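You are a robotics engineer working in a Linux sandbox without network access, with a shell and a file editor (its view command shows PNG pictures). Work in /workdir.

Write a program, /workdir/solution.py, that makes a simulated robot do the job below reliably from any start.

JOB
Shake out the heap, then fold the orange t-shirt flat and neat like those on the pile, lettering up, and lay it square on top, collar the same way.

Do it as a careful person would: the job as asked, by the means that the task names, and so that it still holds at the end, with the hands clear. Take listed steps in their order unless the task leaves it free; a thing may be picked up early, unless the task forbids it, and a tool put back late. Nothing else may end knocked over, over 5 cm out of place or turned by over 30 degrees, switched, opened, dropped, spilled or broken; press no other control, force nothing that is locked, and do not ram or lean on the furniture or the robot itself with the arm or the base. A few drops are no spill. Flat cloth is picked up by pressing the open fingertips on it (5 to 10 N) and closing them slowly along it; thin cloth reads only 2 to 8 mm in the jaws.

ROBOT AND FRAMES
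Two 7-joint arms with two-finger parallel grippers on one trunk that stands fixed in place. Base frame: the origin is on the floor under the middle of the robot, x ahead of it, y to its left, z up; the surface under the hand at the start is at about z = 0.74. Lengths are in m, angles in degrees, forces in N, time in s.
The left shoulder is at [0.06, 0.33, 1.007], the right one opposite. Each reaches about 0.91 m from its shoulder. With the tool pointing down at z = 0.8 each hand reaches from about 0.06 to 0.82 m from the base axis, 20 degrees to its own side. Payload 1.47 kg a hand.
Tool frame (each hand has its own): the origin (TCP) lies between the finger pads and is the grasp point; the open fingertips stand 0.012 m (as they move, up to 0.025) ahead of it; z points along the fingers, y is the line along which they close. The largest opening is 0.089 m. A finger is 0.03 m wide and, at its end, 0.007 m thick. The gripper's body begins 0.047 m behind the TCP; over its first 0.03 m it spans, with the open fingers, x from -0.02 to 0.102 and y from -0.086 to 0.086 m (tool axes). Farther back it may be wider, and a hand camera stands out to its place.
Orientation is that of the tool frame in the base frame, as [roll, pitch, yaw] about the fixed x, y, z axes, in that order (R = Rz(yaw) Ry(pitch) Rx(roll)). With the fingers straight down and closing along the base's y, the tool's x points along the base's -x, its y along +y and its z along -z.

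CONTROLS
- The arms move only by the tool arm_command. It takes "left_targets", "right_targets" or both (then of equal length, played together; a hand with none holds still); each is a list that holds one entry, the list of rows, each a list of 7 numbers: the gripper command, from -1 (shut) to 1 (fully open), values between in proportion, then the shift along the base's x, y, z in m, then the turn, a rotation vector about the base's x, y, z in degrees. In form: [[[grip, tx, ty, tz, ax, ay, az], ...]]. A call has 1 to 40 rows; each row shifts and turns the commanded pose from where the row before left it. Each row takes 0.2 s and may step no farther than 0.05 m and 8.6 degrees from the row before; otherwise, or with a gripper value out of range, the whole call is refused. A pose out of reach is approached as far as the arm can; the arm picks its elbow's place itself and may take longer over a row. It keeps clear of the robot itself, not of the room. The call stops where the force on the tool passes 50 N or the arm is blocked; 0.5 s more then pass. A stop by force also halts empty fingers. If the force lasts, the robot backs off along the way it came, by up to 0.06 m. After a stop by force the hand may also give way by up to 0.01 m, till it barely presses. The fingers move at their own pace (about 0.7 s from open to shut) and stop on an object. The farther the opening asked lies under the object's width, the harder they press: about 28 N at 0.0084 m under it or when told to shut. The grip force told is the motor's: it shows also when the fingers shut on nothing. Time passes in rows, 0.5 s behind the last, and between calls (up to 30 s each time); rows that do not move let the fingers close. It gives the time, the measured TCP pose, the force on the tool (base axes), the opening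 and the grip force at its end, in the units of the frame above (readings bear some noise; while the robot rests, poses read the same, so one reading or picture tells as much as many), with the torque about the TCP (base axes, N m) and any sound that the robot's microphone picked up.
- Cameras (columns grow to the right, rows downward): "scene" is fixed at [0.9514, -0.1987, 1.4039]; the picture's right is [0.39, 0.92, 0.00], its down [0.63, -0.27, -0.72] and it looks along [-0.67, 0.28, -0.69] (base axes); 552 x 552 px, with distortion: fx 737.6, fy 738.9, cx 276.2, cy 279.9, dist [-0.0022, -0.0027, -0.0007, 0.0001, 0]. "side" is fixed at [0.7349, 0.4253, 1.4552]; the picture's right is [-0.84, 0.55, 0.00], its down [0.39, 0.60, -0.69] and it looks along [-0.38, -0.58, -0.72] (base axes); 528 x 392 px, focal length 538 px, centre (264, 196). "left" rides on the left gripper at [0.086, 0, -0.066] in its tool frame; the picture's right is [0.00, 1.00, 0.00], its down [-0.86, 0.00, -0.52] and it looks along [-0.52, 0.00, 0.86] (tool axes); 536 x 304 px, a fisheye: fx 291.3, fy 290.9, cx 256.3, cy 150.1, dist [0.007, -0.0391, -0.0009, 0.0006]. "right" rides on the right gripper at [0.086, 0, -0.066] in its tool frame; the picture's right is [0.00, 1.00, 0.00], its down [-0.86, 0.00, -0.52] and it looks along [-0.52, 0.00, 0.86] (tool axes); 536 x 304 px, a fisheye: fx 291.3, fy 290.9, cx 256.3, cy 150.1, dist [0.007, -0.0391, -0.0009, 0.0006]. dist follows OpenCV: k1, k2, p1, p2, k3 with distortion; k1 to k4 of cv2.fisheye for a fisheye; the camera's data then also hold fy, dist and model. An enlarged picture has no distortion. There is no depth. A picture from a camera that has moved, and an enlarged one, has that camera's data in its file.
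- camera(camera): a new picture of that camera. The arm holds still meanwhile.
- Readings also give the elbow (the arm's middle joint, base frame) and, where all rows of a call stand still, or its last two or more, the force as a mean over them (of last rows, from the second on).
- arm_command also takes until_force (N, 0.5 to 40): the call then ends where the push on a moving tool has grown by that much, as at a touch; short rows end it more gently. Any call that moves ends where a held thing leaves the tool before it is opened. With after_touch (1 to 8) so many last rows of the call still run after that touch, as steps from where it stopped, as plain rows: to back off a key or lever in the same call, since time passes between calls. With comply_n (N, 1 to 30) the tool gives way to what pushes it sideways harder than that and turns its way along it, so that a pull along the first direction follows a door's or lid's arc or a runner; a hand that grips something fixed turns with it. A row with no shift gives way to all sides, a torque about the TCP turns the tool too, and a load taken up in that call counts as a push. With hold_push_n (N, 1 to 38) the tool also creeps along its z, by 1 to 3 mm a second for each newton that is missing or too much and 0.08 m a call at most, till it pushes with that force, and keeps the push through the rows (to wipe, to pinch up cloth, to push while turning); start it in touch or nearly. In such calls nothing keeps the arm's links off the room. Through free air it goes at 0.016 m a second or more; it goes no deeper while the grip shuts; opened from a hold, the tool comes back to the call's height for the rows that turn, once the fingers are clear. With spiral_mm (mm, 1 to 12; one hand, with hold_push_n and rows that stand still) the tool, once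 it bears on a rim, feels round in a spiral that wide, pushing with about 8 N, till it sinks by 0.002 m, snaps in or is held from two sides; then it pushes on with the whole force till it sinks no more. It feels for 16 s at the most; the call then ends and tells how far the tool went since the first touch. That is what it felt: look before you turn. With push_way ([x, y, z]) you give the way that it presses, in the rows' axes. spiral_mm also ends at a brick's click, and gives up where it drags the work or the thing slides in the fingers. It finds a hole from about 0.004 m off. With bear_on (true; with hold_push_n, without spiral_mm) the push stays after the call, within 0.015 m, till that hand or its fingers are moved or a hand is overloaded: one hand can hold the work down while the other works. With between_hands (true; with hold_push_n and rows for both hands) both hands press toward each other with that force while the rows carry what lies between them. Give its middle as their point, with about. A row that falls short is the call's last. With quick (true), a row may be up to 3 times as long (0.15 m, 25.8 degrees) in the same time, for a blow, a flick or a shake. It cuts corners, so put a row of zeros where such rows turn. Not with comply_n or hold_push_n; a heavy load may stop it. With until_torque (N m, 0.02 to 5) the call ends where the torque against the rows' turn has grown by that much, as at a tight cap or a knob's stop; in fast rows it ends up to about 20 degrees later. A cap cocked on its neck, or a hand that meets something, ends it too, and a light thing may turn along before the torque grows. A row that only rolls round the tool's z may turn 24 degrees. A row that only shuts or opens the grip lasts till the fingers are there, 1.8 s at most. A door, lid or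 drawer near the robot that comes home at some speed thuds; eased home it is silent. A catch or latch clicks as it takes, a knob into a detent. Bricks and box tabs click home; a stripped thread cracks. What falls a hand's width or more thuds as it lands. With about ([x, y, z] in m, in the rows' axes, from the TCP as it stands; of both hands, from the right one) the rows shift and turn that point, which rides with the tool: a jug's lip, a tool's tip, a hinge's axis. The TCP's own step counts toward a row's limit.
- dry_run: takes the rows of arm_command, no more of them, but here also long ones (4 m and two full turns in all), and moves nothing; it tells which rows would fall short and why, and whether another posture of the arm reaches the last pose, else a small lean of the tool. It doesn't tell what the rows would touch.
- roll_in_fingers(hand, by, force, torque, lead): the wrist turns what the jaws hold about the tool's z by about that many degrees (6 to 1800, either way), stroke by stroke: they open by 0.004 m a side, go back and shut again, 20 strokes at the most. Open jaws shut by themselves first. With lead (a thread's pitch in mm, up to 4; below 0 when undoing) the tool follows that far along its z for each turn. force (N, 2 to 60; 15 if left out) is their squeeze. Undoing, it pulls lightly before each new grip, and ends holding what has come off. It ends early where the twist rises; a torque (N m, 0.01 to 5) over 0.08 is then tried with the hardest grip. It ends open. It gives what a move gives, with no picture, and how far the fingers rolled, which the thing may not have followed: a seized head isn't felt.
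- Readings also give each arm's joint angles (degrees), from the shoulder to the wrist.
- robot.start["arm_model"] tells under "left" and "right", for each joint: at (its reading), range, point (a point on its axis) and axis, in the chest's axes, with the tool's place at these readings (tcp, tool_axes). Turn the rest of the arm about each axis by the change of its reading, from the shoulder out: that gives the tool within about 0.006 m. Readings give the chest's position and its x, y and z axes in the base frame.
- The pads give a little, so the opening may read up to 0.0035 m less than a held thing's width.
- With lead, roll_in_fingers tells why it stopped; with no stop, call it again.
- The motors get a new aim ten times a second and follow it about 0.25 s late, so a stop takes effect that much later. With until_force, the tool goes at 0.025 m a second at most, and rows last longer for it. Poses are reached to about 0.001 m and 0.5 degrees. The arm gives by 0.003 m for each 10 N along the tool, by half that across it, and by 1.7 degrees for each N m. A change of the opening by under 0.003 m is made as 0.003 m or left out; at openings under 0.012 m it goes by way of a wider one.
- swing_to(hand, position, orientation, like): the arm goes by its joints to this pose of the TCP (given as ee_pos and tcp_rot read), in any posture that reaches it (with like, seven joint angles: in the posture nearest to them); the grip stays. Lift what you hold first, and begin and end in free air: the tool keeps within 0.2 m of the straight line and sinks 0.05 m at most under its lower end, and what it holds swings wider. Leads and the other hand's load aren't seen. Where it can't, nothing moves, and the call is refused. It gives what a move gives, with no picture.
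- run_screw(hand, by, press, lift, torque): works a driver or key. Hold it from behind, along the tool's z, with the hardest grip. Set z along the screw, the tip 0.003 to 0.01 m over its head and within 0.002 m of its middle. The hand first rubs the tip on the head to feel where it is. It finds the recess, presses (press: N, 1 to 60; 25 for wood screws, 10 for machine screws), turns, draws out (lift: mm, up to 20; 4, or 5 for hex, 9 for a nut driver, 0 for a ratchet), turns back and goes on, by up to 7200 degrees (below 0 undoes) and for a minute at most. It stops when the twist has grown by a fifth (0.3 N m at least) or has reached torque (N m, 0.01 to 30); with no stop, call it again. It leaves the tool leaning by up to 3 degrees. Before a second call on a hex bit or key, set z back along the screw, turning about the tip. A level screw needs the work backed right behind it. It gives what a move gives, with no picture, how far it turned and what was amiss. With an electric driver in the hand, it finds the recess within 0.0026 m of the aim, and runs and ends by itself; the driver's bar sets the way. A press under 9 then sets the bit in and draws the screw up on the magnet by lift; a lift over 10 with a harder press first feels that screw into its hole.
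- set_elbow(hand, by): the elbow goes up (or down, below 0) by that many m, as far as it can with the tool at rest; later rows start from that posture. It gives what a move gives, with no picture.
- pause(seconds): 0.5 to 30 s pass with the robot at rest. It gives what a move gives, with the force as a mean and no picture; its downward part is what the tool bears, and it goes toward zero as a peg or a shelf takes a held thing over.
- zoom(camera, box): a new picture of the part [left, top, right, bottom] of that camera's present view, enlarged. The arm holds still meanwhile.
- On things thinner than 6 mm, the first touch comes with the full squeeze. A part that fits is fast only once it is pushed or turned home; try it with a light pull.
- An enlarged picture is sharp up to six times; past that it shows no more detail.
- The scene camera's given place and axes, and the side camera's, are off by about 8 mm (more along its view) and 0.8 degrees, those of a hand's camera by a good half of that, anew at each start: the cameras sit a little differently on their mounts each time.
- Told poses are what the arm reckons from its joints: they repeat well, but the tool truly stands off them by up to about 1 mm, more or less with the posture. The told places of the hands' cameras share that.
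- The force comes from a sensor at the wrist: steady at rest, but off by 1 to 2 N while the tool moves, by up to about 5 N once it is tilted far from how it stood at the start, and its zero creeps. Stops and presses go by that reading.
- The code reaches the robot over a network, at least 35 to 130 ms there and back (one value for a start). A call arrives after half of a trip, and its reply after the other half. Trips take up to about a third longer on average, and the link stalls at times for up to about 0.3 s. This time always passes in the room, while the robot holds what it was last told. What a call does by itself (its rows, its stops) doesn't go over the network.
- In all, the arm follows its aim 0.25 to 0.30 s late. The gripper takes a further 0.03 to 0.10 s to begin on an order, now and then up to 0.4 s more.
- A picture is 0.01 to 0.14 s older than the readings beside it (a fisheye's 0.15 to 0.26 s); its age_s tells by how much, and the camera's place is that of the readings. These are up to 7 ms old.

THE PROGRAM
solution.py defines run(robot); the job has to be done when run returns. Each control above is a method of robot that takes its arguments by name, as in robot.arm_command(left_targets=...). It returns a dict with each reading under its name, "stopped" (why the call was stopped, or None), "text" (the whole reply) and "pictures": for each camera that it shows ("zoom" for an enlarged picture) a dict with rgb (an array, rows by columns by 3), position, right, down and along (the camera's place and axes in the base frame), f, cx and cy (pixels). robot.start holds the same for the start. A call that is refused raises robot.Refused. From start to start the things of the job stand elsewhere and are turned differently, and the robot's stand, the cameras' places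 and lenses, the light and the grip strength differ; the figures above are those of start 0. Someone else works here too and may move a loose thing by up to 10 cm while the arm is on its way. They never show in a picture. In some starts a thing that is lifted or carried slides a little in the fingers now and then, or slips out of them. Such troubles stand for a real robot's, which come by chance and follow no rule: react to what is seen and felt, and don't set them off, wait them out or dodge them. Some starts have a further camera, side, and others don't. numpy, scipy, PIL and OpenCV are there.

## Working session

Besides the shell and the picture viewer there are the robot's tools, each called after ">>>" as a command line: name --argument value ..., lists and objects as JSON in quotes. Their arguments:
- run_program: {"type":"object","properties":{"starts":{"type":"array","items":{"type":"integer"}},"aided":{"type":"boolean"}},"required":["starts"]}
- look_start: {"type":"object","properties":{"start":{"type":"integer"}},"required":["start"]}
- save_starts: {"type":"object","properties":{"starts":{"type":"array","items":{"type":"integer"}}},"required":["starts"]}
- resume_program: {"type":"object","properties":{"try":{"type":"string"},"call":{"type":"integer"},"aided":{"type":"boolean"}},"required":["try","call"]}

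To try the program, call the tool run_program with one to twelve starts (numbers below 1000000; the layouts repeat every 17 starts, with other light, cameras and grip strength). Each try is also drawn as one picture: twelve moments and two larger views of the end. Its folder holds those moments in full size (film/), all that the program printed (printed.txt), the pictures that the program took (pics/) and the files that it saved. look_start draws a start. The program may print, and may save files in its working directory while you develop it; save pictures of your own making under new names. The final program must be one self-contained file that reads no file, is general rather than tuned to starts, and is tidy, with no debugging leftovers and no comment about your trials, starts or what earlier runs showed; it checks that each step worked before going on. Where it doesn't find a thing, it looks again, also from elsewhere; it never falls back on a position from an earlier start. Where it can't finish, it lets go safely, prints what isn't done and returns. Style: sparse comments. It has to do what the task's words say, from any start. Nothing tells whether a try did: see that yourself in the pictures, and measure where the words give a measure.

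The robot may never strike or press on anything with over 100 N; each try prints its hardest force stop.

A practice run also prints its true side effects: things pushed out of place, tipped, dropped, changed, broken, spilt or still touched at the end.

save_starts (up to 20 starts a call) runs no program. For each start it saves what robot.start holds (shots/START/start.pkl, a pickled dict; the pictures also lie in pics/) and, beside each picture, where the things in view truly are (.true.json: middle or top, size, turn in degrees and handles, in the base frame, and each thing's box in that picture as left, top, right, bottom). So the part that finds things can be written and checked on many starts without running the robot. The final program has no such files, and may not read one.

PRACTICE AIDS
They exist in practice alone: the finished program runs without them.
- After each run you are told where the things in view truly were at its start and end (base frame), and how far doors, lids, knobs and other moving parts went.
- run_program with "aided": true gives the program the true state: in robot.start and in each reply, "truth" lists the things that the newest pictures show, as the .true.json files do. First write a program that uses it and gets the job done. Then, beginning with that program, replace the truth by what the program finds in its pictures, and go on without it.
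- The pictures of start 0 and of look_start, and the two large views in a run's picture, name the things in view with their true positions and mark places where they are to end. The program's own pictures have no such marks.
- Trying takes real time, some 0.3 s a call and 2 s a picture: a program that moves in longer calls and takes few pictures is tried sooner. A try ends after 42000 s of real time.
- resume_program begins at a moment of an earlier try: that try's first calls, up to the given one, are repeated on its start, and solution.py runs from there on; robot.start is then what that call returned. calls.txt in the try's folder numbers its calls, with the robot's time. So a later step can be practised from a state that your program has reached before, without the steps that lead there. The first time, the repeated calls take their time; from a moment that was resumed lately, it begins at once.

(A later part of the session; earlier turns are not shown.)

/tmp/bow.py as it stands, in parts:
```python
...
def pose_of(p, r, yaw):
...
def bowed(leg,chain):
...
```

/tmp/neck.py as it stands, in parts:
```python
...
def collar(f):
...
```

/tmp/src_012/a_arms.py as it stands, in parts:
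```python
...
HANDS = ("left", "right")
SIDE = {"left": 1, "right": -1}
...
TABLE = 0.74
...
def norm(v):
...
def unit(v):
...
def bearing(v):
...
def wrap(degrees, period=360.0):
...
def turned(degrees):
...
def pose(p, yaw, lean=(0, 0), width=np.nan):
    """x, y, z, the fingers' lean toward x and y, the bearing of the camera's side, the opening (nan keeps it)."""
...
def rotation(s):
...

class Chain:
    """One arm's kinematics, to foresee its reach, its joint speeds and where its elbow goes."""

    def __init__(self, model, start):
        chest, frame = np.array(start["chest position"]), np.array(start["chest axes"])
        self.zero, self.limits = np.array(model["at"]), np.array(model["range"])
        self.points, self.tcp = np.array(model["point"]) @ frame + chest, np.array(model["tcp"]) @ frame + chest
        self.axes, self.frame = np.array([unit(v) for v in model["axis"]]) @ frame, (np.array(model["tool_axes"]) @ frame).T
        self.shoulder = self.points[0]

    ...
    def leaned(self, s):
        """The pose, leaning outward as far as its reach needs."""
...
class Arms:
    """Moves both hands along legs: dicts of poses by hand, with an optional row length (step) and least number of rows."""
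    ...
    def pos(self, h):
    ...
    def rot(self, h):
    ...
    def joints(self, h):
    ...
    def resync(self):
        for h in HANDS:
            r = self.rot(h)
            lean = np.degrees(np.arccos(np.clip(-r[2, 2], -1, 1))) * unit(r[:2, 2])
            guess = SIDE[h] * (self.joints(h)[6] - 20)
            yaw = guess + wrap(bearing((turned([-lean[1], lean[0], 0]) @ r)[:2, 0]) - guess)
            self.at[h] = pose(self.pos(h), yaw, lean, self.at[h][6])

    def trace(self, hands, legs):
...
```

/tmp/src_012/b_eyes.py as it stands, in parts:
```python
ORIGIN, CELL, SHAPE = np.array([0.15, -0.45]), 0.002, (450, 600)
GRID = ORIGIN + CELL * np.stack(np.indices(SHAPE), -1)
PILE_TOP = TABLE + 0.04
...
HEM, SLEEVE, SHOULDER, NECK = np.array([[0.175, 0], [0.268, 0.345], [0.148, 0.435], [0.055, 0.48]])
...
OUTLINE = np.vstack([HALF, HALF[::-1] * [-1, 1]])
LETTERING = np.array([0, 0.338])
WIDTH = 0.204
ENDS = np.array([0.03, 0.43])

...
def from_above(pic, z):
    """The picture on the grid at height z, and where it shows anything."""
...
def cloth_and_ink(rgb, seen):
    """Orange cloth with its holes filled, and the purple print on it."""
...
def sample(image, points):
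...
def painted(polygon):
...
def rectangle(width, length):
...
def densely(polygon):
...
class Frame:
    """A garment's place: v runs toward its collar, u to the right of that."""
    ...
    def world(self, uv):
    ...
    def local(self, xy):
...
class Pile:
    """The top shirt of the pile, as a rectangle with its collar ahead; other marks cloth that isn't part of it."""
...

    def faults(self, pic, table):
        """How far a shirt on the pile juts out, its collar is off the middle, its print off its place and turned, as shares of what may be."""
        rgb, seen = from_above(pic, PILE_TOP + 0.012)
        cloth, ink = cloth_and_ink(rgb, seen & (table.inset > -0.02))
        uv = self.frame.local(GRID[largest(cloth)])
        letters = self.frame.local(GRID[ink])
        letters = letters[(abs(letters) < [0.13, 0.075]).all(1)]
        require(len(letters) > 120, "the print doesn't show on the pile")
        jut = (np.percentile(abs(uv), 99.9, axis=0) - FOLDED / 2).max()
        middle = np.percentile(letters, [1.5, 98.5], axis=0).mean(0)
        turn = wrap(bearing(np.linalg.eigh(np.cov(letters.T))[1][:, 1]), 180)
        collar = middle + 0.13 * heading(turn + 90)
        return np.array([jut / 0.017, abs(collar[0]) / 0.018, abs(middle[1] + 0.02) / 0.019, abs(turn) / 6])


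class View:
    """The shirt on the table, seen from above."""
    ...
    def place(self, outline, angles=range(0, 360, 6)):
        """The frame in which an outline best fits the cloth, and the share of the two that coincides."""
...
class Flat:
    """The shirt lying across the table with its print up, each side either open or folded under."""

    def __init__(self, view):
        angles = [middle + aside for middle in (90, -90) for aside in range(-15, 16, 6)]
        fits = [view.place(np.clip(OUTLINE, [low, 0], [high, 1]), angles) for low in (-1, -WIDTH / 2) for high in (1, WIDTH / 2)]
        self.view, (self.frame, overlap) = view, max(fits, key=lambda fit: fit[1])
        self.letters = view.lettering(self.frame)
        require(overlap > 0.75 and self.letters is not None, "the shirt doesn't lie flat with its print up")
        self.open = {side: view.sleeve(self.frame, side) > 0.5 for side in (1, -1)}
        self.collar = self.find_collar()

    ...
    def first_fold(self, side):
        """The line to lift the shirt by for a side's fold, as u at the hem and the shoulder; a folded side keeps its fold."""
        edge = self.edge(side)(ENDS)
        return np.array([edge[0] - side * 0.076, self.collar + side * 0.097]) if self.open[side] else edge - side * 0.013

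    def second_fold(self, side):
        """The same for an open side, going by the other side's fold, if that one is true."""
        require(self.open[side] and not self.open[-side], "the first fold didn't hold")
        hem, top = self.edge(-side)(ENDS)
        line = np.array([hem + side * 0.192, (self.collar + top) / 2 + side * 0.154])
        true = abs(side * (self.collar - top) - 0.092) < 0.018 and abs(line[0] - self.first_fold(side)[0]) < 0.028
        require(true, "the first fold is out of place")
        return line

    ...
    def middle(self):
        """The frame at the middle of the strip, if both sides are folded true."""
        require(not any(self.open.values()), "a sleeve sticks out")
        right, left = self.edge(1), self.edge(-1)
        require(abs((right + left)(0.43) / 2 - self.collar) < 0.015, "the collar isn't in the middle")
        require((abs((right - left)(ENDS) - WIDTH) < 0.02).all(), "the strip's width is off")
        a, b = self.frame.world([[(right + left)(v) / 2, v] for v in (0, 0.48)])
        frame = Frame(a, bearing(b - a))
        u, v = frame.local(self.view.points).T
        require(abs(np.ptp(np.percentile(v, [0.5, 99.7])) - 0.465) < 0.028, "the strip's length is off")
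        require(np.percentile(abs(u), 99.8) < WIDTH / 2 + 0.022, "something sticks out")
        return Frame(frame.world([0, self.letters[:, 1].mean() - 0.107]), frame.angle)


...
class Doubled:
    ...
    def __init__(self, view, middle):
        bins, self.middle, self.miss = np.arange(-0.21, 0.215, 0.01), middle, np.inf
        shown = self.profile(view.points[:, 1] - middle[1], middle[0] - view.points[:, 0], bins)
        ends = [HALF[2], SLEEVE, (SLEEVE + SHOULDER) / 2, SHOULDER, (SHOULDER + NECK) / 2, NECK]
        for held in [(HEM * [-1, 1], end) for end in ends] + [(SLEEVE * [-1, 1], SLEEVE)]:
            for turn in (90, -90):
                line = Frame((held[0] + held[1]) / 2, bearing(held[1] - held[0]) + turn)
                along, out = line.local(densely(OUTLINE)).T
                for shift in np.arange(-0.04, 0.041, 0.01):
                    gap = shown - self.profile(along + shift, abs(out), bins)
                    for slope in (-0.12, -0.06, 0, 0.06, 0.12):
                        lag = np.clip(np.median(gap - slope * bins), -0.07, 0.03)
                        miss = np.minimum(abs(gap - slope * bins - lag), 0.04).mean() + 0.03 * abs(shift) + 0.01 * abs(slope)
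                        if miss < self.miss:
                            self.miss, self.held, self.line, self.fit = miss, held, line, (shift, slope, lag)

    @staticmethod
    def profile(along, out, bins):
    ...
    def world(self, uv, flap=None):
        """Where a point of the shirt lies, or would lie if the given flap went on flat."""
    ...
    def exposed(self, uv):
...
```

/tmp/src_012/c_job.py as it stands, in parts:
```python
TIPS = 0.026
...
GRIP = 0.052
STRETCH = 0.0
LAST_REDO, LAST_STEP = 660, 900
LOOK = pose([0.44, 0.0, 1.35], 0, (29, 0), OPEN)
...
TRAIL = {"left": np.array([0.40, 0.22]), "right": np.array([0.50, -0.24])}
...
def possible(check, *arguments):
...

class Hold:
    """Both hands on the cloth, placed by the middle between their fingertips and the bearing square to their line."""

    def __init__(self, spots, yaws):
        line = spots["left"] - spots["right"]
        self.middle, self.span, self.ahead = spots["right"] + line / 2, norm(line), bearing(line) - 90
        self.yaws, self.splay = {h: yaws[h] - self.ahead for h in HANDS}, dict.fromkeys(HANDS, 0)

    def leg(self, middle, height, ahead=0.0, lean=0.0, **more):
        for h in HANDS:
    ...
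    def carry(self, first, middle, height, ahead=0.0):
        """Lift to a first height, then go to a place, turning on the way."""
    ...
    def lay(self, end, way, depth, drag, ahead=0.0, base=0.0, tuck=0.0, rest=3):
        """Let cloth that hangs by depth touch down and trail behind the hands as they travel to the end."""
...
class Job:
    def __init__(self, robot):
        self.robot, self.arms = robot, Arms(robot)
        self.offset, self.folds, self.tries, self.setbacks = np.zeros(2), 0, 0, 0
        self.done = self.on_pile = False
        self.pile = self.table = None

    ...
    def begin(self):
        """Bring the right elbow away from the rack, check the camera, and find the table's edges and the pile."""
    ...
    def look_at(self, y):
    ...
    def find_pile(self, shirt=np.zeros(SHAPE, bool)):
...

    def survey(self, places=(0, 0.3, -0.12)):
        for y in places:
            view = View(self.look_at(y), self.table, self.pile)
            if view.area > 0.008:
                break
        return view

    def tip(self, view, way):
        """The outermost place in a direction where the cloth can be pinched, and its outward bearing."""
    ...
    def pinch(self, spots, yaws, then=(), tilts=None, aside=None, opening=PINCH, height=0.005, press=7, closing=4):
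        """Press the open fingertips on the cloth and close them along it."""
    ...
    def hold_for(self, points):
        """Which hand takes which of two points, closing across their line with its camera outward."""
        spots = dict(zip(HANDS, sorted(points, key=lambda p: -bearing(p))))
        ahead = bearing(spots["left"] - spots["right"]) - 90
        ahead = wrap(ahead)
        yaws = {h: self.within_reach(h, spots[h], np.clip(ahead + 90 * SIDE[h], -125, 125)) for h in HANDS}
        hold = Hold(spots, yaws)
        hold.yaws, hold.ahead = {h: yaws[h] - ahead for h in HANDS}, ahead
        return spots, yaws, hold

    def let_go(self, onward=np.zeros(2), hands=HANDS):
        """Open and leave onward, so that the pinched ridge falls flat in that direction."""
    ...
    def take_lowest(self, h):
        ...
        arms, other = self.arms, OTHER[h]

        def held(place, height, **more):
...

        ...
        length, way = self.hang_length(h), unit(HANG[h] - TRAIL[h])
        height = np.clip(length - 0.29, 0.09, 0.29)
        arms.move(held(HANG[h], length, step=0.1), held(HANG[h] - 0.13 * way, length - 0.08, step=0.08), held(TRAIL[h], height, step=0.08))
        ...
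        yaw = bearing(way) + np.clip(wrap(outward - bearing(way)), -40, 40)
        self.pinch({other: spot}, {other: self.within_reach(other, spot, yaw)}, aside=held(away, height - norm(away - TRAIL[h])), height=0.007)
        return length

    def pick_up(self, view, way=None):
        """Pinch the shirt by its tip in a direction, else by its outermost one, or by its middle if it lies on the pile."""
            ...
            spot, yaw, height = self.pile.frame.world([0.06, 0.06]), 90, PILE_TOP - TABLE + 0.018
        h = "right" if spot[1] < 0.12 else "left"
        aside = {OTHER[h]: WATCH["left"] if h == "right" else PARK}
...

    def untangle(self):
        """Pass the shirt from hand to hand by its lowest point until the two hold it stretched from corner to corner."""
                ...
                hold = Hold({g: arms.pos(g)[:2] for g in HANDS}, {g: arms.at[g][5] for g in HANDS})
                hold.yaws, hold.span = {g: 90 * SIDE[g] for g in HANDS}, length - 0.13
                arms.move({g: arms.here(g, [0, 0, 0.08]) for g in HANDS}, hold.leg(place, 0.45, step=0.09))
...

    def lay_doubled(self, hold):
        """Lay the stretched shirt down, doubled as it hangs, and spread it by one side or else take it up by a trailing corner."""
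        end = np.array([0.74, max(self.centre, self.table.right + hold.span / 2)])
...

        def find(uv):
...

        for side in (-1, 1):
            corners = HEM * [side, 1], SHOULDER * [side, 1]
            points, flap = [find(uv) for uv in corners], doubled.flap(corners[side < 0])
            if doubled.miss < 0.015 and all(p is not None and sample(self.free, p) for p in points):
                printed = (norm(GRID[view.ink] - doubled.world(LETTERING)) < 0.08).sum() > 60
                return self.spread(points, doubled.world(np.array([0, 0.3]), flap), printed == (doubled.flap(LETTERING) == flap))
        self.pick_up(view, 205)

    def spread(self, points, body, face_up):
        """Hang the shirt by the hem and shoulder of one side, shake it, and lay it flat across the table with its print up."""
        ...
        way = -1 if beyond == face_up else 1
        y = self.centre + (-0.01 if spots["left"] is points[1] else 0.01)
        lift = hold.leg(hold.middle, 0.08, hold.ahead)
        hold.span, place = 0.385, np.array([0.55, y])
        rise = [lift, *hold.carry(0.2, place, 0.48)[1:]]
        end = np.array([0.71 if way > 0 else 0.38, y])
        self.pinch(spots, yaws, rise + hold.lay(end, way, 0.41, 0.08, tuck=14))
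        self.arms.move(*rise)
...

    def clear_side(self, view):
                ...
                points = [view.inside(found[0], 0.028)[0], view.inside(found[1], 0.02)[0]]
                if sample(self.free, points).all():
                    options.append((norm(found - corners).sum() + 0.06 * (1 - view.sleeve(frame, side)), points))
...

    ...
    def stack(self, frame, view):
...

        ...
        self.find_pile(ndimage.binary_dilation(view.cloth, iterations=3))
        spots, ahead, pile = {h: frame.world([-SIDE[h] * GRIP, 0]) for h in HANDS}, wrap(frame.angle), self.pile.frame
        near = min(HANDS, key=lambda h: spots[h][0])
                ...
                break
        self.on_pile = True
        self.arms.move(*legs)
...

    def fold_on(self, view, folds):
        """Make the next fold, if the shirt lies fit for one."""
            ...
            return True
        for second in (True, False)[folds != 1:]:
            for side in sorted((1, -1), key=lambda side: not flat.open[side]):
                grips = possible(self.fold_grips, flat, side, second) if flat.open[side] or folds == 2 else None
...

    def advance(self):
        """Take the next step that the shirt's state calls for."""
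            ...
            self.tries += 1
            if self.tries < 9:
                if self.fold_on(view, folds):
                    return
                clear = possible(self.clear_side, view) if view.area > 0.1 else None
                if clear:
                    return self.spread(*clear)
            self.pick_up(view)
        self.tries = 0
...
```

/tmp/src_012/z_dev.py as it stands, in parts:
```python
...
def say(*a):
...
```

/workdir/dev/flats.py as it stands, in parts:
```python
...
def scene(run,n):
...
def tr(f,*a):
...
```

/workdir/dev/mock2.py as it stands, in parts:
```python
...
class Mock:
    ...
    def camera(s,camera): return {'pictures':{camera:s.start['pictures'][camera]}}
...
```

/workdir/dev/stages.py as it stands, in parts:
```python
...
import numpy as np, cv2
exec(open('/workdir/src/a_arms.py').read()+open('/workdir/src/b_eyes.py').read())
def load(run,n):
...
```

```bash
cd /workdir; cat dev/flats.py; cat > /tmp/fits.py <<'E'
import sys; sys.path.insert(0,'/workdir/dev')
from flats import *
for n in sys.argv[2:]:
    calls,pics,table,pile=scene(sys.argv[1],n)
    for k,p,t in pics:
        if abs(p['position'][1])>0.1: continue
        v=View(p,table,pile)
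        if v.area<0.085: continue
        f=tr(Flat,v)
        if isinstance(f,str) or all(f.open.values()): continue
        E=[tr(f.edge,s) for s in (1,-1)]
        u=[u for u in t or [] if u['name']=='orange t-shirt']
        if any(isinstance(e,str) for e in E): continue
        print(f's{n} c{k} area {v.area:.3f}',f.open,'R',r(E[0](ENDS)-f.collar),'L',r(E[1](ENDS)-f.collar),'w',r((E[0]-E[1])(ENDS)),u and (u[0]['top_z'],u[0]['centre'][2]))
E
python3 /tmp/fits.py 012 18 19 20 22 23 26 27 29 30 33; python3 - <<'E'
import pickle,re
for run,ns in (('012',(18,19,22,23,26,27,29,30,33)),):
  for n in ns:
    calls,dump,start=pickle.load(open(f'/workdir/runs/{run}_start{n}/dump.pkl','rb'))
    k=next(i for i,c in enumerate(calls) if c[1].get('hold_push_n')==10)
    for c in calls[k:k+4]:
        r=c[2]
        if 'left_ee_pos' in r and r['left_width']<0.02: print(n,c[0],r['left_ee_pos'][2],r['right_ee_pos'][2],r['left_wrist_force'],r['right_wrist_force'],r['left_width'],r['right_width'])
E
```

```text
import sys,time; sys.path.insert(0,'/workdir/dev')
from stages import *
def scene(run,n):
    calls,dump,pics,log=load(run,n)
    k0=next(i for i,(k,p,t) in enumerate(pics) if abs(p['position'][1])>0.1)
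    table=Table(pics[k0-1][1]); pile=Pile(pics[k0][1],table,np.zeros(SHAPE,bool))
    return calls,pics[k0+1:],table,pile
def tr(f,*a):
    try: return f(*a)
    except Trouble as t: return str(t)
r=lambda v: np.round(np.array(v)*1000).astype(int).tolist() if not isinstance(v,str) else v
if __name__=='__main__':
  for n in sys.argv[2:]:
    calls,pics,table,pile=scene(sys.argv[1],n)
    for k,p,t in pics:
        if abs(p['position'][1])>0.1:
            print(f's{n} c{k} pile faults',tr(lambda:np.round(pile.faults(p,table),3))); continue
        v=View(p,table,pile)
        if v.area<0.07: continue
        t0=time.time(); f=tr(Flat,v)
        if isinstance(f,str): print(f's{n} c{k} area {v.area:.3f}',f); continue
        print(f's{n} c{k} area {v.area:.3f} cpu {time.time()-t0:.1f} ang {f.frame.angle:.0f} letters u{r(f.letters[:,0])} v{r(f.letters[:,1])}',end=' ')
        for s in (1,-1):
            e=tr(f.edge,s)
            print(f'| {"open" if f.open[s] else "shut"} edge',e if isinstance(e,str) else r(e([0.03,0.43])),'fold',r(tr(f.fold,s)),'len',r(tr(lambda:norm(np.diff(f.ends(f.fold(s)),axis=0))[0])),('2nd %s'%r(tr(f.second_fold,s))) if f.open[s] else '',end=' ')
        m=tr(f.middle); print('|',m if isinstance(m,str) else ('mid',r(m.local(f.frame.world(f.letters.mean(0))))) ) if not any(f.open.values()) else print()
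s18 c62 area 0.149 {1: np.True_, -1: np.False_} R [165, 175] L [-160, -115] w [325, 291] (0.762, 0.744)
s18 c68 area 0.133 {1: np.False_, -1: np.True_} R [97, 91] L [-178, -176] w [275, 266] (0.765, 0.746)
s18 c76 area 0.094 {1: np.False_, -1: np.False_} R [102, 102] L [-89, -104] w [191, 206] (0.764, 0.747)
s19 c49 area 0.157 {1: np.False_, -1: np.True_} R [144, 145] L [-188, -167] w [332, 313] (0.763, 0.744)
s19 c55 area 0.136 {1: np.True_, -1: np.False_} R [172, 177] L [-103, -92] w [275, 268] (0.765, 0.745)
s19 c61 area 0.095 {1: np.False_, -1: np.False_} R [101, 108] L [-96, -92] w [197, 200] (0.762, 0.747)
s20 c87 area 0.147 {1: np.False_, -1: np.True_} R [132, 137] L [-157, -184] w [290, 322] (0.774, 0.745)
s20 c93 area 0.137 {1: np.True_, -1: np.False_} R [179, 191] L [-88, -94] w [267, 285] (0.762, 0.745)
s20 c99 area 0.095 {1: np.False_, -1: np.False_} R [106, 101] L [-96, -94] w [202, 195] (0.765, 0.747)
s22 c40 area 0.152 {1: np.True_, -1: np.False_} R [169, 166] L [-165, -107] w [333, 273] (0.762, 0.744)
s22 c46 area 0.137 {1: np.False_, -1: np.True_} R [88, 82] L [-194, -183] w [282, 265] (0.764, 0.745)
s22 c52 area 0.096 {1: np.False_, -1: np.False_} R [92, 95] L [-107, -107] w [199, 202] (0.766, 0.747)
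s23 c41 area 0.150 {1: np.False_, -1: np.True_} R [174, 112] L [-167, -162] w [341, 274] (0.762, 0.744)
s23 c53 area 0.137 {1: np.False_, -1: np.True_} R [108, 91] L [-172, -183] w [280, 275] (0.76, 0.745)
s23 c59 area 0.096 {1: np.False_, -1: np.False_} R [102, 97] L [-98, -103] w [199, 200] (0.766, 0.747)
s26 c55 area 0.145 {1: np.True_, -1: np.False_} R [175, 157] L [-161, -112] w [335, 269] (0.763, 0.744)
s26 c61 area 0.131 {1: np.False_, -1: np.True_} R [95, 93] L [-183, -168] w [278, 260] (0.77, 0.746)
s26 c67 area 0.096 {1: np.False_, -1: np.False_} R [92, 114] L [-105, -102] w [197, 216] (0.765, 0.747)
s27 c40 area 0.146 {1: np.True_, -1: np.False_} R [165, 205] L [-135, -118] w [301, 323] (0.765, 0.745)
s27 c46 area 0.137 {1: np.False_, -1: np.True_} R [88, 82] L [-196, -176] w [284, 258] (0.764, 0.745)
s27 c52 area 0.094 {1: np.False_, -1: np.False_} R [82, 91] L [-115, -101] w [197, 192] (0.764, 0.747)
s29 c66 area 0.162 {1: np.True_, -1: np.False_} R [184, 149] L [-153, -166] w [336, 314] (0.763, 0.744)
s29 c72 area 0.136 {1: np.False_, -1: np.True_} R [98, 90] L [-167, -192] w [265, 282] (0.768, 0.746)
s29 c78 area 0.100 {1: np.False_, -1: np.False_} R [104, 105] L [-106, -102] w [210, 207] (0.765, 0.748)
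s30 c33 area 0.148 {1: np.True_, -1: np.False_} R [169, 169] L [-152, -107] w [320, 277] (0.772, 0.744)
s30 c40 area 0.134 {1: np.False_, -1: np.True_} R [82, 89] L [-190, -180] w [272, 269] (0.766, 0.745)
s30 c46 area 0.091 {1: np.False_, -1: np.False_} R [79, 90] L [-112, -102] w [190, 192] (0.765, 0.748)
s33 c41 area 0.150 {1: np.True_, -1: np.False_} R [165, 168] L [-151, -138] w [316, 306] (0.766, 0.744)
s33 c47 area 0.133 {1: np.False_, -1: np.True_} R [87, 93] L [-191, -170] w [278, 263] (0.768, 0.745)
s33 c54 area 0.094 {1: np.False_, -1: np.False_} R [93, 97] L [-108, -112] w [201, 208] (0.765, 0.748)
18 arm_command 0.7723 0.7695 [0.0, 1.2, 12.4] [0.3, -0.8, 9.9] 0.0088 0.0071
18 arm_command 0.8212 0.819 [3.3, -0.1, 5.4] [2.1, 0.3, 3.6] 0.0082 0.0065
19 arm_command 0.7722 0.7699 [0.3, 1.3, 11.4] [-0.8, 0.2, 9.3] 0.0084 0.0084
19 arm_command 0.8208 0.8188 [2.8, -1.1, 2.8] [1.6, -1.1, 2.9] 0.0084 0.008
22 arm_command 0.7725 0.7692 [0.6, -0.1, 11.1] [-1.2, -0.5, 9.9] 0.0076 0.0084
22 arm_command 0.82 0.8195 [2.3, 0.6, 4.2] [1.7, 1.5, 4.0] 0.0072 0.008
23 arm_command 0.7694 0.773 [0.5, -0.8, 9.4] [1.0, 0.4, 11.0] 0.0067 0.0067
23 arm_command 0.8183 0.8227 [2.2, -2.3, 4.9] [2.3, 1.4, 2.5] 0.0067 0.006
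26 arm_command 0.7722 0.769 [-0.2, 1.0, 13.1] [-0.1, -1.0, 10.6] 0.0076 0.0065
26 arm_command 0.8193 0.8178 [1.3, -2.8, 5.2] [1.1, 1.1, 2.9] 0.0072 0.0065
27 arm_command 0.7716 0.7688 [-1.5, 2.3, 12.9] [0.2, 0.0, 9.3] 0.0077 0.0084
27 arm_command 0.8207 0.8185 [2.0, -0.5, 3.4] [2.2, 0.5, 3.8] 0.0067 0.0079
29 arm_command 0.772 0.769 [0.9, 1.1, 10.7] [0.2, -0.3, 9.8] 0.0086 0.0074
29 arm_command 0.8208 0.8177 [3.6, -2.4, 5.8] [1.9, 2.5, 2.4] 0.0082 0.007
30 arm_command 0.7702 0.7737 [0.4, -0.5, 9.6] [0.6, -1.7, 11.2] 0.0079 0.0076
30 arm_command 0.819 0.8236 [3.7, 0.0, 6.4] [2.5, 1.1, 4.1] 0.0079 0.0073
33 arm_command 0.77 0.7727 [1.2, 0.7, 8.8] [0.6, 0.9, 11.7] 0.0076 0.0084
33 arm_command 0.8184 0.8222 [1.6, 0.0, 3.7] [1.0, 1.2, 2.7] 0.0076 0.0076
```

```bash
cd /workdir; python3 - <<'E'
import re
def sub(f,a,b,n=1):
    s=open(f).read(); assert s.count(a)>=1,(f,a); assert n!=1 or s.count(a)==1,(f,a,s.count(a)); open(f,'w').write(s.replace(a,b))
A,B,C='src/a_arms.py','src/b_eyes.py','src/c_job.py'
sub(A,'''class Chain:
''','''def pose_of(p, r, yaw):
    """The pose with tool axes r, its bearing counted in the turn nearest to yaw."""
    lean = np.degrees(np.arccos(np.clip(-r[2, 2], -1, 1))) * unit(r[:2, 2])
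    return pose(p, yaw + wrap(bearing((turned([-lean[1], lean[0], 0]) @ r)[:2, 0]) - yaw), lean)


class Chain:
''')
sub(A,'''            r = self.rot(h)
            lean = np.degrees(np.arccos(np.clip(-r[2, 2], -1, 1))) * unit(r[:2, 2])
            guess = SIDE[h] * (self.joints(h)[6] - 20)
            yaw = guess + wrap(bearing((turned([-lean[1], lean[0], 0]) @ r)[:2, 0]) - guess)
            self.at[h] = pose(self.pos(h), yaw, lean, self.at[h][6])
''','''            self.at[h][:6] = pose_of(self.pos(h), self.rot(h), SIDE[h] * (self.joints(h)[6] - 20))[:6]
''')
sub(B,'WIDTH = 0.204\nENDS = np.array([0.03, 0.43])','WIDTH = 0.2\nENDS, STRIP = np.array([[0.03, 0.43], [0.202, 0.188]])')
sub(B,'''    def faults(self, pic, table):''','''    def stands(self, pic):
        rgb, seen = from_above(pic, PILE_TOP - 0.008)
        own = painted(self.frame.world(rectangle(0.18, 0.2))) & seen
        return cloth_and_ink(rgb, seen)[0][own].sum() >= 0.92 * own.sum()

    def faults(self, pic, table):''')
sub(B,'jut / 0.017, abs(collar[0]) / 0.018, abs(middle[1] + 0.02) / 0.019','jut / 0.014, abs(collar[0]) / 0.018, abs(middle[1] + 0.022) / 0.019')
sub(B,'''lying across the table with its print up, each side''','''lying across the table with its print up and its collar to the right, each side''')
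sub(B,'''        angles = [middle + aside for middle in (90, -90) for aside in range(-15, 16, 6)]
        fits = [view.place(np.clip(OUTLINE, [low, 0], [high, 1]), angles) for low in (-1, -WIDTH / 2) for high in (1, WIDTH / 2)]
''','''        outlines = [np.clip(OUTLINE, [low, 0], [high, 1]) for low in (-1, -WIDTH / 2) for high in (1, WIDTH / 2)]
        fits = [view.place(outline, range(-105, -74, 6)) for outline in outlines]
''')
sub(B,'edge[0] - side * 0.076, self.collar + side * 0.097','edge[0] - side * 0.074, self.collar + side * 0.09')
sub(B,'hem + side * 0.192, (self.collar + top) / 2 + side * 0.154','hem + side * 0.196, (self.collar + top) / 2 + side * 0.1435')
sub(B,'(self.collar - top) - 0.092) < 0.018','(self.collar - top) - 0.083) < 0.018')
sub(B,'(abs((right - left)(ENDS) - WIDTH) < 0.02)','(abs((right - left)(ENDS) - STRIP) < 0.02)')
sub(C,'STRETCH = 0.0\n','')
sub(C,'''        self.offset, self.folds,''','''        self.offset, self.folds,''')
sub(C,'''    def survey(self, places=(0, 0.3, -0.12)):
        for y in places:
            view = View(self.look_at(y), self.table, self.pile)
            if view.area > 0.008:
''','''    def survey(self, places=(0, 0.3, -0.12)):
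        for y in places:
            pic = self.look_at(y)
            if not self.pile.stands(self.robot.camera(camera="left")["pictures"]["left"]):
                self.find_pile()
            view = View(pic, self.table, self.pile)
            if view.area > 0.008:
''')
sub(C,'''        """Which hand takes which of two points, closing across their line with its camera outward."""
        spots = dict(zip(HANDS, sorted(points, key=lambda p: -bearing(p))))
        ahead = bearing(spots["left"] - spots["right"]) - 90
        ahead = wrap(ahead)
''','''        """The left hand at the hem and the right at the shoulder, closing across their line with their cameras outward."""
        spots, ahead = dict(zip(HANDS, points)), wrap(bearing(points[0] - points[1]) - 90)
''')
sub(C,'''        hold = Hold(spots, yaws)
        hold.yaws, hold.ahead = {h: yaws[h] - ahead for h in HANDS}, ahead
        return spots, yaws, hold
''','''        return spots, yaws, Hold(spots, yaws)
''')
sub(C,'spots["right"] + line / 2, norm(line), bearing(line) - 90','spots["right"] + line / 2, norm(line), wrap(bearing(line) - 90)')
sub(C,'np.clip(length - 0.29, 0.09, 0.29)','np.clip(length - 0.29, 0.11, 0.29)')
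sub(C,'aside=held(away, height - norm(away - TRAIL[h])), height=0.007)','aside=held(away, max(0.1, height - norm(away - TRAIL[h]))), height=0.007)')
sub(C,'def pick_up(self, view, way=None):','def pick_up(self, view, way=None, h=None):')
sub(C,'h = "right" if spot[1] < 0.12 else "left"','h = h or ("right" if spot[1] < 0.12 else "left")')
sub(C,'{g: 90 * SIDE[g] for g in HANDS}, length - 0.13','{g: 90 * SIDE[g] for g in HANDS}, length - 0.18')
sub(C,'''        """Lay the stretched shirt down, doubled as it hangs, and spread it by one side or else take it up by a trailing corner."""''',
'''        """Lay the stretched shirt down, doubled as it hangs, and spread it by one side.

        If that can't be done with the hem in the left hand, take it up again: by a hem corner with the left, or a sleeve with the right.
        """''')
sub(C,'''        for side in (-1, 1):
            corners = HEM * [side, 1], SHOULDER * [side, 1]
            points, flap = [find(uv) for uv in corners], doubled.flap(corners[side < 0])
            if doubled.miss < 0.015 and all(p is not None and sample(self.free, p) for p in points):
                printed = (norm(GRID[view.ink] - doubled.world(LETTERING)) < 0.08).sum() > 60
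                return self.spread(points, doubled.world(np.array([0, 0.3]), flap), printed == (doubled.flap(LETTERING) == flap))
        self.pick_up(view, 205)
''','''        if doubled.miss > 0.015:
            return self.pick_up(view, 180, "left")
        for side in (-1, 1):
            corners = HEM * [side, 1], SHOULDER * [side, 1]
            points, flap = [find(uv) for uv in corners], doubled.flap(corners[side < 0])
            if doubled.smooth and self.handy(points):
                printed = (norm(GRID[view.ink] - doubled.world(LETTERING)) < 0.08).sum() > 60
                return self.spread(points, doubled.world(np.array([0, 0.3]), flap), printed == (doubled.flap(LETTERING) == flap))
        h, corner = ("left", HEM) if doubled.exposed(HEM) else ("right", SLEEVE * [-1, 1])
        self.pick_up(view, bearing(doubled.world(corner) - end), h)

    def handy(self, points):
        """Whether the left hand can take the first of two points and the right the second."""
        return all(p is not None and sample(self.free, p) for p in points) and abs(bearing(points[0] - points[1]) - 90) < 70
''')
sub(C,'''        y = self.centre + (-0.01 if spots["left"] is points[1] else 0.01)
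        lift = hold.leg(hold.middle, 0.08, hold.ahead)
        hold.span, place = 0.385, np.array([0.55, y])
        rise = [lift, *hold.carry(0.2, place, 0.48)[1:]]
        end = np.array([0.71 if way > 0 else 0.38, y])
''','''        place, end = (np.array([x, self.centre + 0.01]) for x in (0.55, 0.71 if way > 0 else 0.38))
        lift = hold.leg(hold.middle, 0.08, hold.ahead)
        hold.span = 0.385
        rise = [lift, *hold.carry(0.2, place, 0.48)[1:]]
''')
sub(C,'if sample(self.free, points).all():','if self.handy(points):')
s=open(C).read()
a=s.index('        spots, ahead, pile = {h: frame.world'); b=s.index('        self.on_pile = True')
s=s[:a]+'''        pile, chain = self.pile.frame, self.arms.chain["right"]
        spots, yaws = {h: frame.world([-SIDE[h] * GRIP, 0]) for h in HANDS}, dict.fromkeys(HANDS, frame.angle + 90)
        hold = Hold(spots, yaws)
        hold.splay["right"] = 30
        spots["right"] = spots["right"] + 0.01 * frame.axes[0]
        drag = np.clip(0.875 - norm(pile.world([GRIP, 0.12]) - chain.shoulder[:2]), -0.006, 0.035)
        for opening in (0.065, 0.088):
            ridge = opening / 2 - 0.007
            legs = hold.carry(0.26, pile.world([0.03, 0.06]), 0.29, pile.angle)
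            legs += hold.lay(pile.world([0, ridge - 0.116]), -1, 0.24 - ridge, drag, pile.angle, PILE_TOP - TABLE + 0.008, rest=6)
            legs = [bowed(leg, chain) for leg in legs]
            if self.arms.holding:
                self.let_go()
            self.pinch(spots, yaws, legs, hold.splay, opening=opening, height=0.007, press=10, closing=8)
            if min(map(self.arms.width, HANDS)) > 0.0055:
                break
'''+s[b:]
open(C,'w').write(s)
sub(C,'''class Hold:
''','''def bowed(leg, chain):
    """The leg with both hands leaning forward about the line of their fingertips, as far as the right one's reach needs."""
    tips = {h: leg[h][:3] + TIPS * rotation(leg[h])[:, 2] for h in HANDS}
    for angle in range(0, 52, 3):
        axes = {h: turned(angle * unit(tips["right"] - tips["left"])) @ rotation(leg[h]) for h in HANDS}
        poses = {h: pose_of(tips[h] - TIPS * axes[h][:, 2], axes[h], leg[h][5]) for h in HANDS}
        if norm((chain.leaned(poses["right"]) - poses["right"])[3:5]) < 2.5:
            break
    return {**leg, **poses}


class Hold:
''')
sub(C,'''        for second in (True, False)[folds != 1:]:
''','''        for second in [True] * (folds == 1) + [False] * (self.tries < 5):
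''')
sub(C,'''            if self.tries < 9:
                if self.fold_on(view, folds):
                    return
                clear = possible(self.clear_side, view) if view.area > 0.1 else None
                if clear:
                    return self.spread(*clear)
''','''            if self.fold_on(view, folds):
                return
            clear = possible(self.clear_side, view) if view.area > 0.1 and self.tries < 4 else None
            if clear:
                return self.spread(*clear)
''')
sub(B,'''                            self.miss, self.held, self.line, self.fit = miss, held, line, (shift, slope, lag)
''','''                            self.miss, self.held, self.line, self.fit = miss, held, line, (shift, slope, lag)
        self.smooth = self.fit[2] > -0.055
''')
E
grep -n "Doubled" runs/012_start32/log.txt runs/012_start17/log.txt runs/012_start20/log.txt | cut -c1-260; cat dev/mock2.py | head -120
```

```text
runs/012_start32/log.txt:96:  = Doubled {'middle': [0.74, -0.001], 'miss': 0.013, 'held': [[-0.175, 0.0], [0.208, 0.39]], 'line': ('Frame', [0.017, 0.195], 135.519), 'fit': [-0.04, 0, -0.058]}
runs/012_start17/log.txt:174:  = Doubled {'middle': [0.74, -0.004], 'miss': 0.021, 'held': [[-0.175, 0.0], [0.208, 0.39]], 'line': ('Frame', [0.017, 0.195], 135.519), 'fit': [-0.04, 0, -0.07]}
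runs/012_start17/log.txt:251:  = Doubled {'middle': [0.74, -0.004], 'miss': 0.008, 'held': [[-0.175, 0.0], [0.102, 0.458]], 'line': ('Frame', [-0.037, 0.229], 148.852), 'fit': [0.02, -0.06, -0.055]}
runs/012_start20/log.txt:96:  = Doubled {'middle': [0.74, -0.016], 'miss': 0.003, 'held': [[-0.268, 0.345], [0.268, 0.345]], 'line': ('Frame', [0.0, 0.345], 90.0), 'fit': [0.0, 0, -0.041]}
runs/012_start20/log.txt:190:  = Doubled {'middle': [0.74, -0.018], 'miss': 0.015, 'held': [[-0.175, 0.0], [0.208, 0.39]], 'line': ('Frame', [0.017, 0.195], 135.519), 'fit': [-0.04, 0, -0.068]}
runs/012_start20/log.txt:238:  = Doubled {'middle': [0.74, 0.001], 'miss': 0.009, 'held': [[-0.175, 0.0], [0.268, 0.345]], 'line': ('Frame', [0.047, 0.172], -52.089), 'fit': [0.02, 0.06, -0.022]}
"""Kinematic stand-in: checks row limits, reach, elbow room and joint speeds."""
import pickle, sys, json, glob, os, numpy as np
sys.path.insert(0,'/workdir/dev')
from kin import *; import vis
class Refused(Exception): pass
class Mock:
    Refused=Refused
    def __init__(s,n):
        s.n=n; s.start=pickle.load(open(f'/workdir/shots/{n}/start.pkl','rb'))
        s.q={h:np.radians(s.start[h+'_joint angles']) for h in K}; s.w={h:0.089 for h in K}; s.t=0
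    def reply(s,notes=()):
        r={'stopped':None,'clock':s.t,'text':'\n'.join(notes),'pictures':{}}
        for h in K:
            x,R,P,A=K[h].fk(s.q[h])
            r.update({h+'_ee_pos':x.round(4).tolist(),h+'_tcp_rot':Rot.from_matrix(R).as_euler('xyz',degrees=True).tolist(),h+'_width':s.w[h],h+'_wrist_force':[0,0,0],h+'_joint angles':np.degrees(s.q[h]).tolist()})
        return r
    def arm_command(s,quick=False,**k):
        notes=[]; R_={h:np.array(k[h+'_targets'][0]) for h in K if h+'_targets' in k}; st={h:K[h].fk(s.q[h])[:2] for h in R_}; m=3 if quick else 1
        n=len(next(iter(R_.values()))); assert n<=40; worst={}
        for i in range(n):
            for h in R_:
                r=R_[h][i]; p,R=st[h]; q0=s.q[h]
                assert abs(r[0])<=1 and np.linalg.norm(r[1:4])<=0.05*m and np.linalg.norm(r[4:])<=8.6*m,(h,i,r)
                for j in range(4):
                    p=p+r[1:4]/4; R=Rot.from_rotvec(r[4:]/4,degrees=True).as_matrix()@R
                    s.q[h],e=K[h].ik(p,R,s.q[h])
                st[h]=p,R; s.w[h]=max(0.004,(r[0]+1)*0.0445)
                if abs(s.q[h]-q0)[:4].max()>np.radians(24) or abs(s.q[h]-q0).max()>np.radians(36): worst[h+'f']=f'{h} row {i} fast joint {np.degrees(s.q[h]-q0).round()}'
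                if e>2e-3: worst[h+'s']=f'{h} row {i} short {e:.3f} at {p.round(2)}'
                if (np.minimum(s.q[h]-K[h].rng[:,0],K[h].rng[:,1]-s.q[h])<0.02).any(): worst[h+'l']=f'{h} row {i} at limit {np.degrees(s.q[h]).round()}'
            x,R,P,A=K['right'].fk(s.q['right']); hs=P[3]-0.12*A[3]
            if s.t>3 and (hs[1]<-0.42 or s.q['right'][1]<np.radians(21) or np.linalg.norm(P[3,:2]-[-0.09,0])<0.085): worst['h']=f'ELBOW row {i} {hs.round(2)} {P[3].round(2)} {np.degrees(s.q["right"]).round()}'
        s.t+=0.2*n+0.6
        return s.reply(worst.values())
    def swing_to(s,hand,position,orientation,like):
        s.q[hand],e=K[hand].ik(np.array(position),Rot.from_euler('xyz',orientation,degrees=True).as_matrix(),np.radians(like)); s.t+=1.5
        return s.reply()
    def pause(s,seconds): s.t+=seconds; return s.reply()
    def camera(s,camera): return {'pictures':{camera:s.start['pictures'][camera]}}
    def zoom(s,camera,box):
        if K['left'].fk(s.q['left'])[0][1]>0.1: return {'pictures':{'zoom':s.start['pictures']['left']}}
        return {'pictures':{'zoom':vis.load('/workdir/runs/004_start%d/pics/006_zoom'%(9 if s.n in (6,7,8,9,11,14) else 0))}}
if __name__=='__main__':
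    os.environ['N']=sys.argv[1]; sys.path.insert(0,'/workdir'); import solution,time
    t=time.time(); solution.run(Mock(int(sys.argv[1]))); print('cpu',time.time()-t)
```

```bash
cd /workdir; sed -i 's/self.smooth = self.fit\[2\] > -0.055/self.smooth = self.fit[2] > -0.057/' src/b_eyes.py; cat > src/y_mock.py <<'E'


def fake(polys, ink=None):
    v = View.__new__(View)
    v.seen = np.ones(SHAPE, bool)
    v.cloth = np.any([painted(p) for p in polys], 0)
    v.ink = painted(ink) & ((np.indices(SHAPE)[0] % 4) == 0) if ink is not None else ~v.seen
    v.points, v.clear, v.overhanging = GRID[v.cloth], v.seen, v.cloth
    v.area = len(v.points) * CELL ** 2
    return v


def fake_flat(job, x, collar, lo=-1, hi=1, up=True):
    f = Frame([x, job.centre - 0.24 * collar], 90 * collar + 3)
    o = OUTLINE.copy()
    o[:, 0] = np.clip(o[:, 0] * collar, lo, hi) * collar
    return fake([f.world(o)], f.world(rectangle(0.143, 0.07) + LETTERING) if up else None)


def mock_run(robot):
    job = Job(robot)
    Pile.stands = lambda *a: True
    job.begin()
    Arms.width = lambda self, h: 0.006
    Pile.faults = lambda *a: np.zeros(4)
    up = _N // 2 % 2 == 0
    look = job.look_at
    empty = fake([rectangle(0.01, 0.01) + 0.5])
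    if os.environ.get("ONLY"):
        views = [fake_flat(job, 0.545, -1, -0.099, 0.099), empty]
        job.folds = 2
        job.survey = lambda *a: (look(0), views.pop(0))[1]
        job.advance()
        return
    view = job.survey()
    job.pick_up(view)
    tip = Job.tip
    move = Arms.move
    Arms.move = lambda self, *legs, **o: move(self, *[{h: leg[h] - [0, SIDE[h] * (0.025 if abs(leg["left"][1] - leg["right"][1]) > 0.5 else 0.02), 0, 0, 0, 0, 0] for h in HANDS} for leg in legs]) if "until_force" in o else move(self, *legs, **o)

    def diagonal(collar, other):
        look(0)
        first = SLEEVE * [-1, 1] if other is None else HEM * [-1, 1]
        other = SLEEVE if other is None else other
        line = Frame((first + other) / 2, bearing(other - first) + 90)
        middle = np.array([0.74, max(job.centre, job.table.right + 0.27)])
        p, ink = line.local(densely(OUTLINE)), line.local(rectangle(0.15, 0.07) + LETTERING)
        to = lambda p, s: middle + np.c_[-np.maximum(s * p[:, 1], 0) + 0.01, collar * p[:, 0] * 0.95]
        return fake([to(p, 1), to(p, -1)], to(ink, 1) if up else None)
    passes = [[(1, SLEEVE)], [(1, NECK)], [(1, None)], []][_N % 4] + [(-1, NECK if _N % 5 == 0 else SLEEVE)]
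    for k, state in enumerate(passes):
        Job.hang_length = lambda self, h, it=iter([0.58] if k else [0.36, 0.46, 0.58] if up else [0.4, 0.58]): next(it)
        Job.tip = lambda self, view, way: (np.array([0.62, 0.03]), bearing(way))
        hold = job.untangle()
        Job.tip = tip
        job.survey = lambda: diagonal(*state)
        job.lay_doubled(hold)
    t = 1 if job.arms.pos("left")[0] < 0.55 else -1
    x = 0.38 + 0.14 if t > 0 else 0.71 - 0.14
    views = [fake_flat(job, x, -1), fake_flat(job, 0.545, -1, *((-1, 0.09) if t > 0 else (-0.09, 1))), fake_flat(job, 0.545, -1, -0.099, 0.099), empty]
    job.survey = lambda *a: (look(0), views.pop(0))[1]
    for _ in range(3):
        job.advance()
    say("done", job.done)


_run = mock_run
LIMIT = 900
E
dev/build.sh z_dev.py y_mock.py; time dev/mocks.sh
```

```text
== 0 6 swings [93 t=157.6] zoom left [] cpu 9.9753999710083
[63 t=107.9] arm_command 6 {} 
    ! ELBOW row 4 [-0.07 -0.13  1.22] [-0.07 -0.08  1.11] [ 127.   72. -107.  152.   67.   82.   64.]
== 1 6 swings [93 t=157.4] zoom left [] cpu 10.19966721534729
== 2 2 swings [83 t=138.2] zoom left [] cpu 8.225330114364624
[77 t=132.0] arm_command 24 {} 
    ! left row 10 fast joint [  3.   4.  -2.   2.  39. -13. -32.]
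== 3 4 swings [72 t=115.2] zoom left [] cpu 8.220776319503784
== 4 7 swings [94 t=159.9] zoom left [] cpu 13.217493534088135
== 5 5 swings [92 t=156.1] zoom left [] cpu 11.932976722717285
== 6 5 swings [82 t=142.7] zoom left [] cpu 9.13152003288269
== 7 3 swings [71 t=113.3] zoom left [] cpu 8.314229249954224
== 8 6 swings [93 t=158.2] zoom left [] cpu 12.825902223587036
[79 t=137.4] arm_command 3 {} 
    ! left row 0 fast joint [ -9. -19.  -6.  24.   8.  -9.  -8.]
== 9 4 swings [91 t=153.6] zoom left [] cpu 10.50749158859253
== 10 3 swings [84 t=140.5] zoom left [] cpu 9.079679727554321
== 11 3 swings [71 t=113.9] zoom left [] cpu 7.823052644729614
== 12 4 swings [87 t=153.0] zoom left [] cpu 10.253870964050293
== 13 4 swings [87 t=152.6] zoom left [] cpu 8.12930178642273
== 14 7 swings [84 t=144.7] zoom left [] cpu 8.919326305389404
== 15 4 swings [72 t=115.2] zoom left [] cpu 8.403327226638794
== 16 5 swings [92 t=156.3] zoom left [] cpu 8.8580904006958
real	1m35.618s
user	2m48.812s
sys	0m2.908s
```

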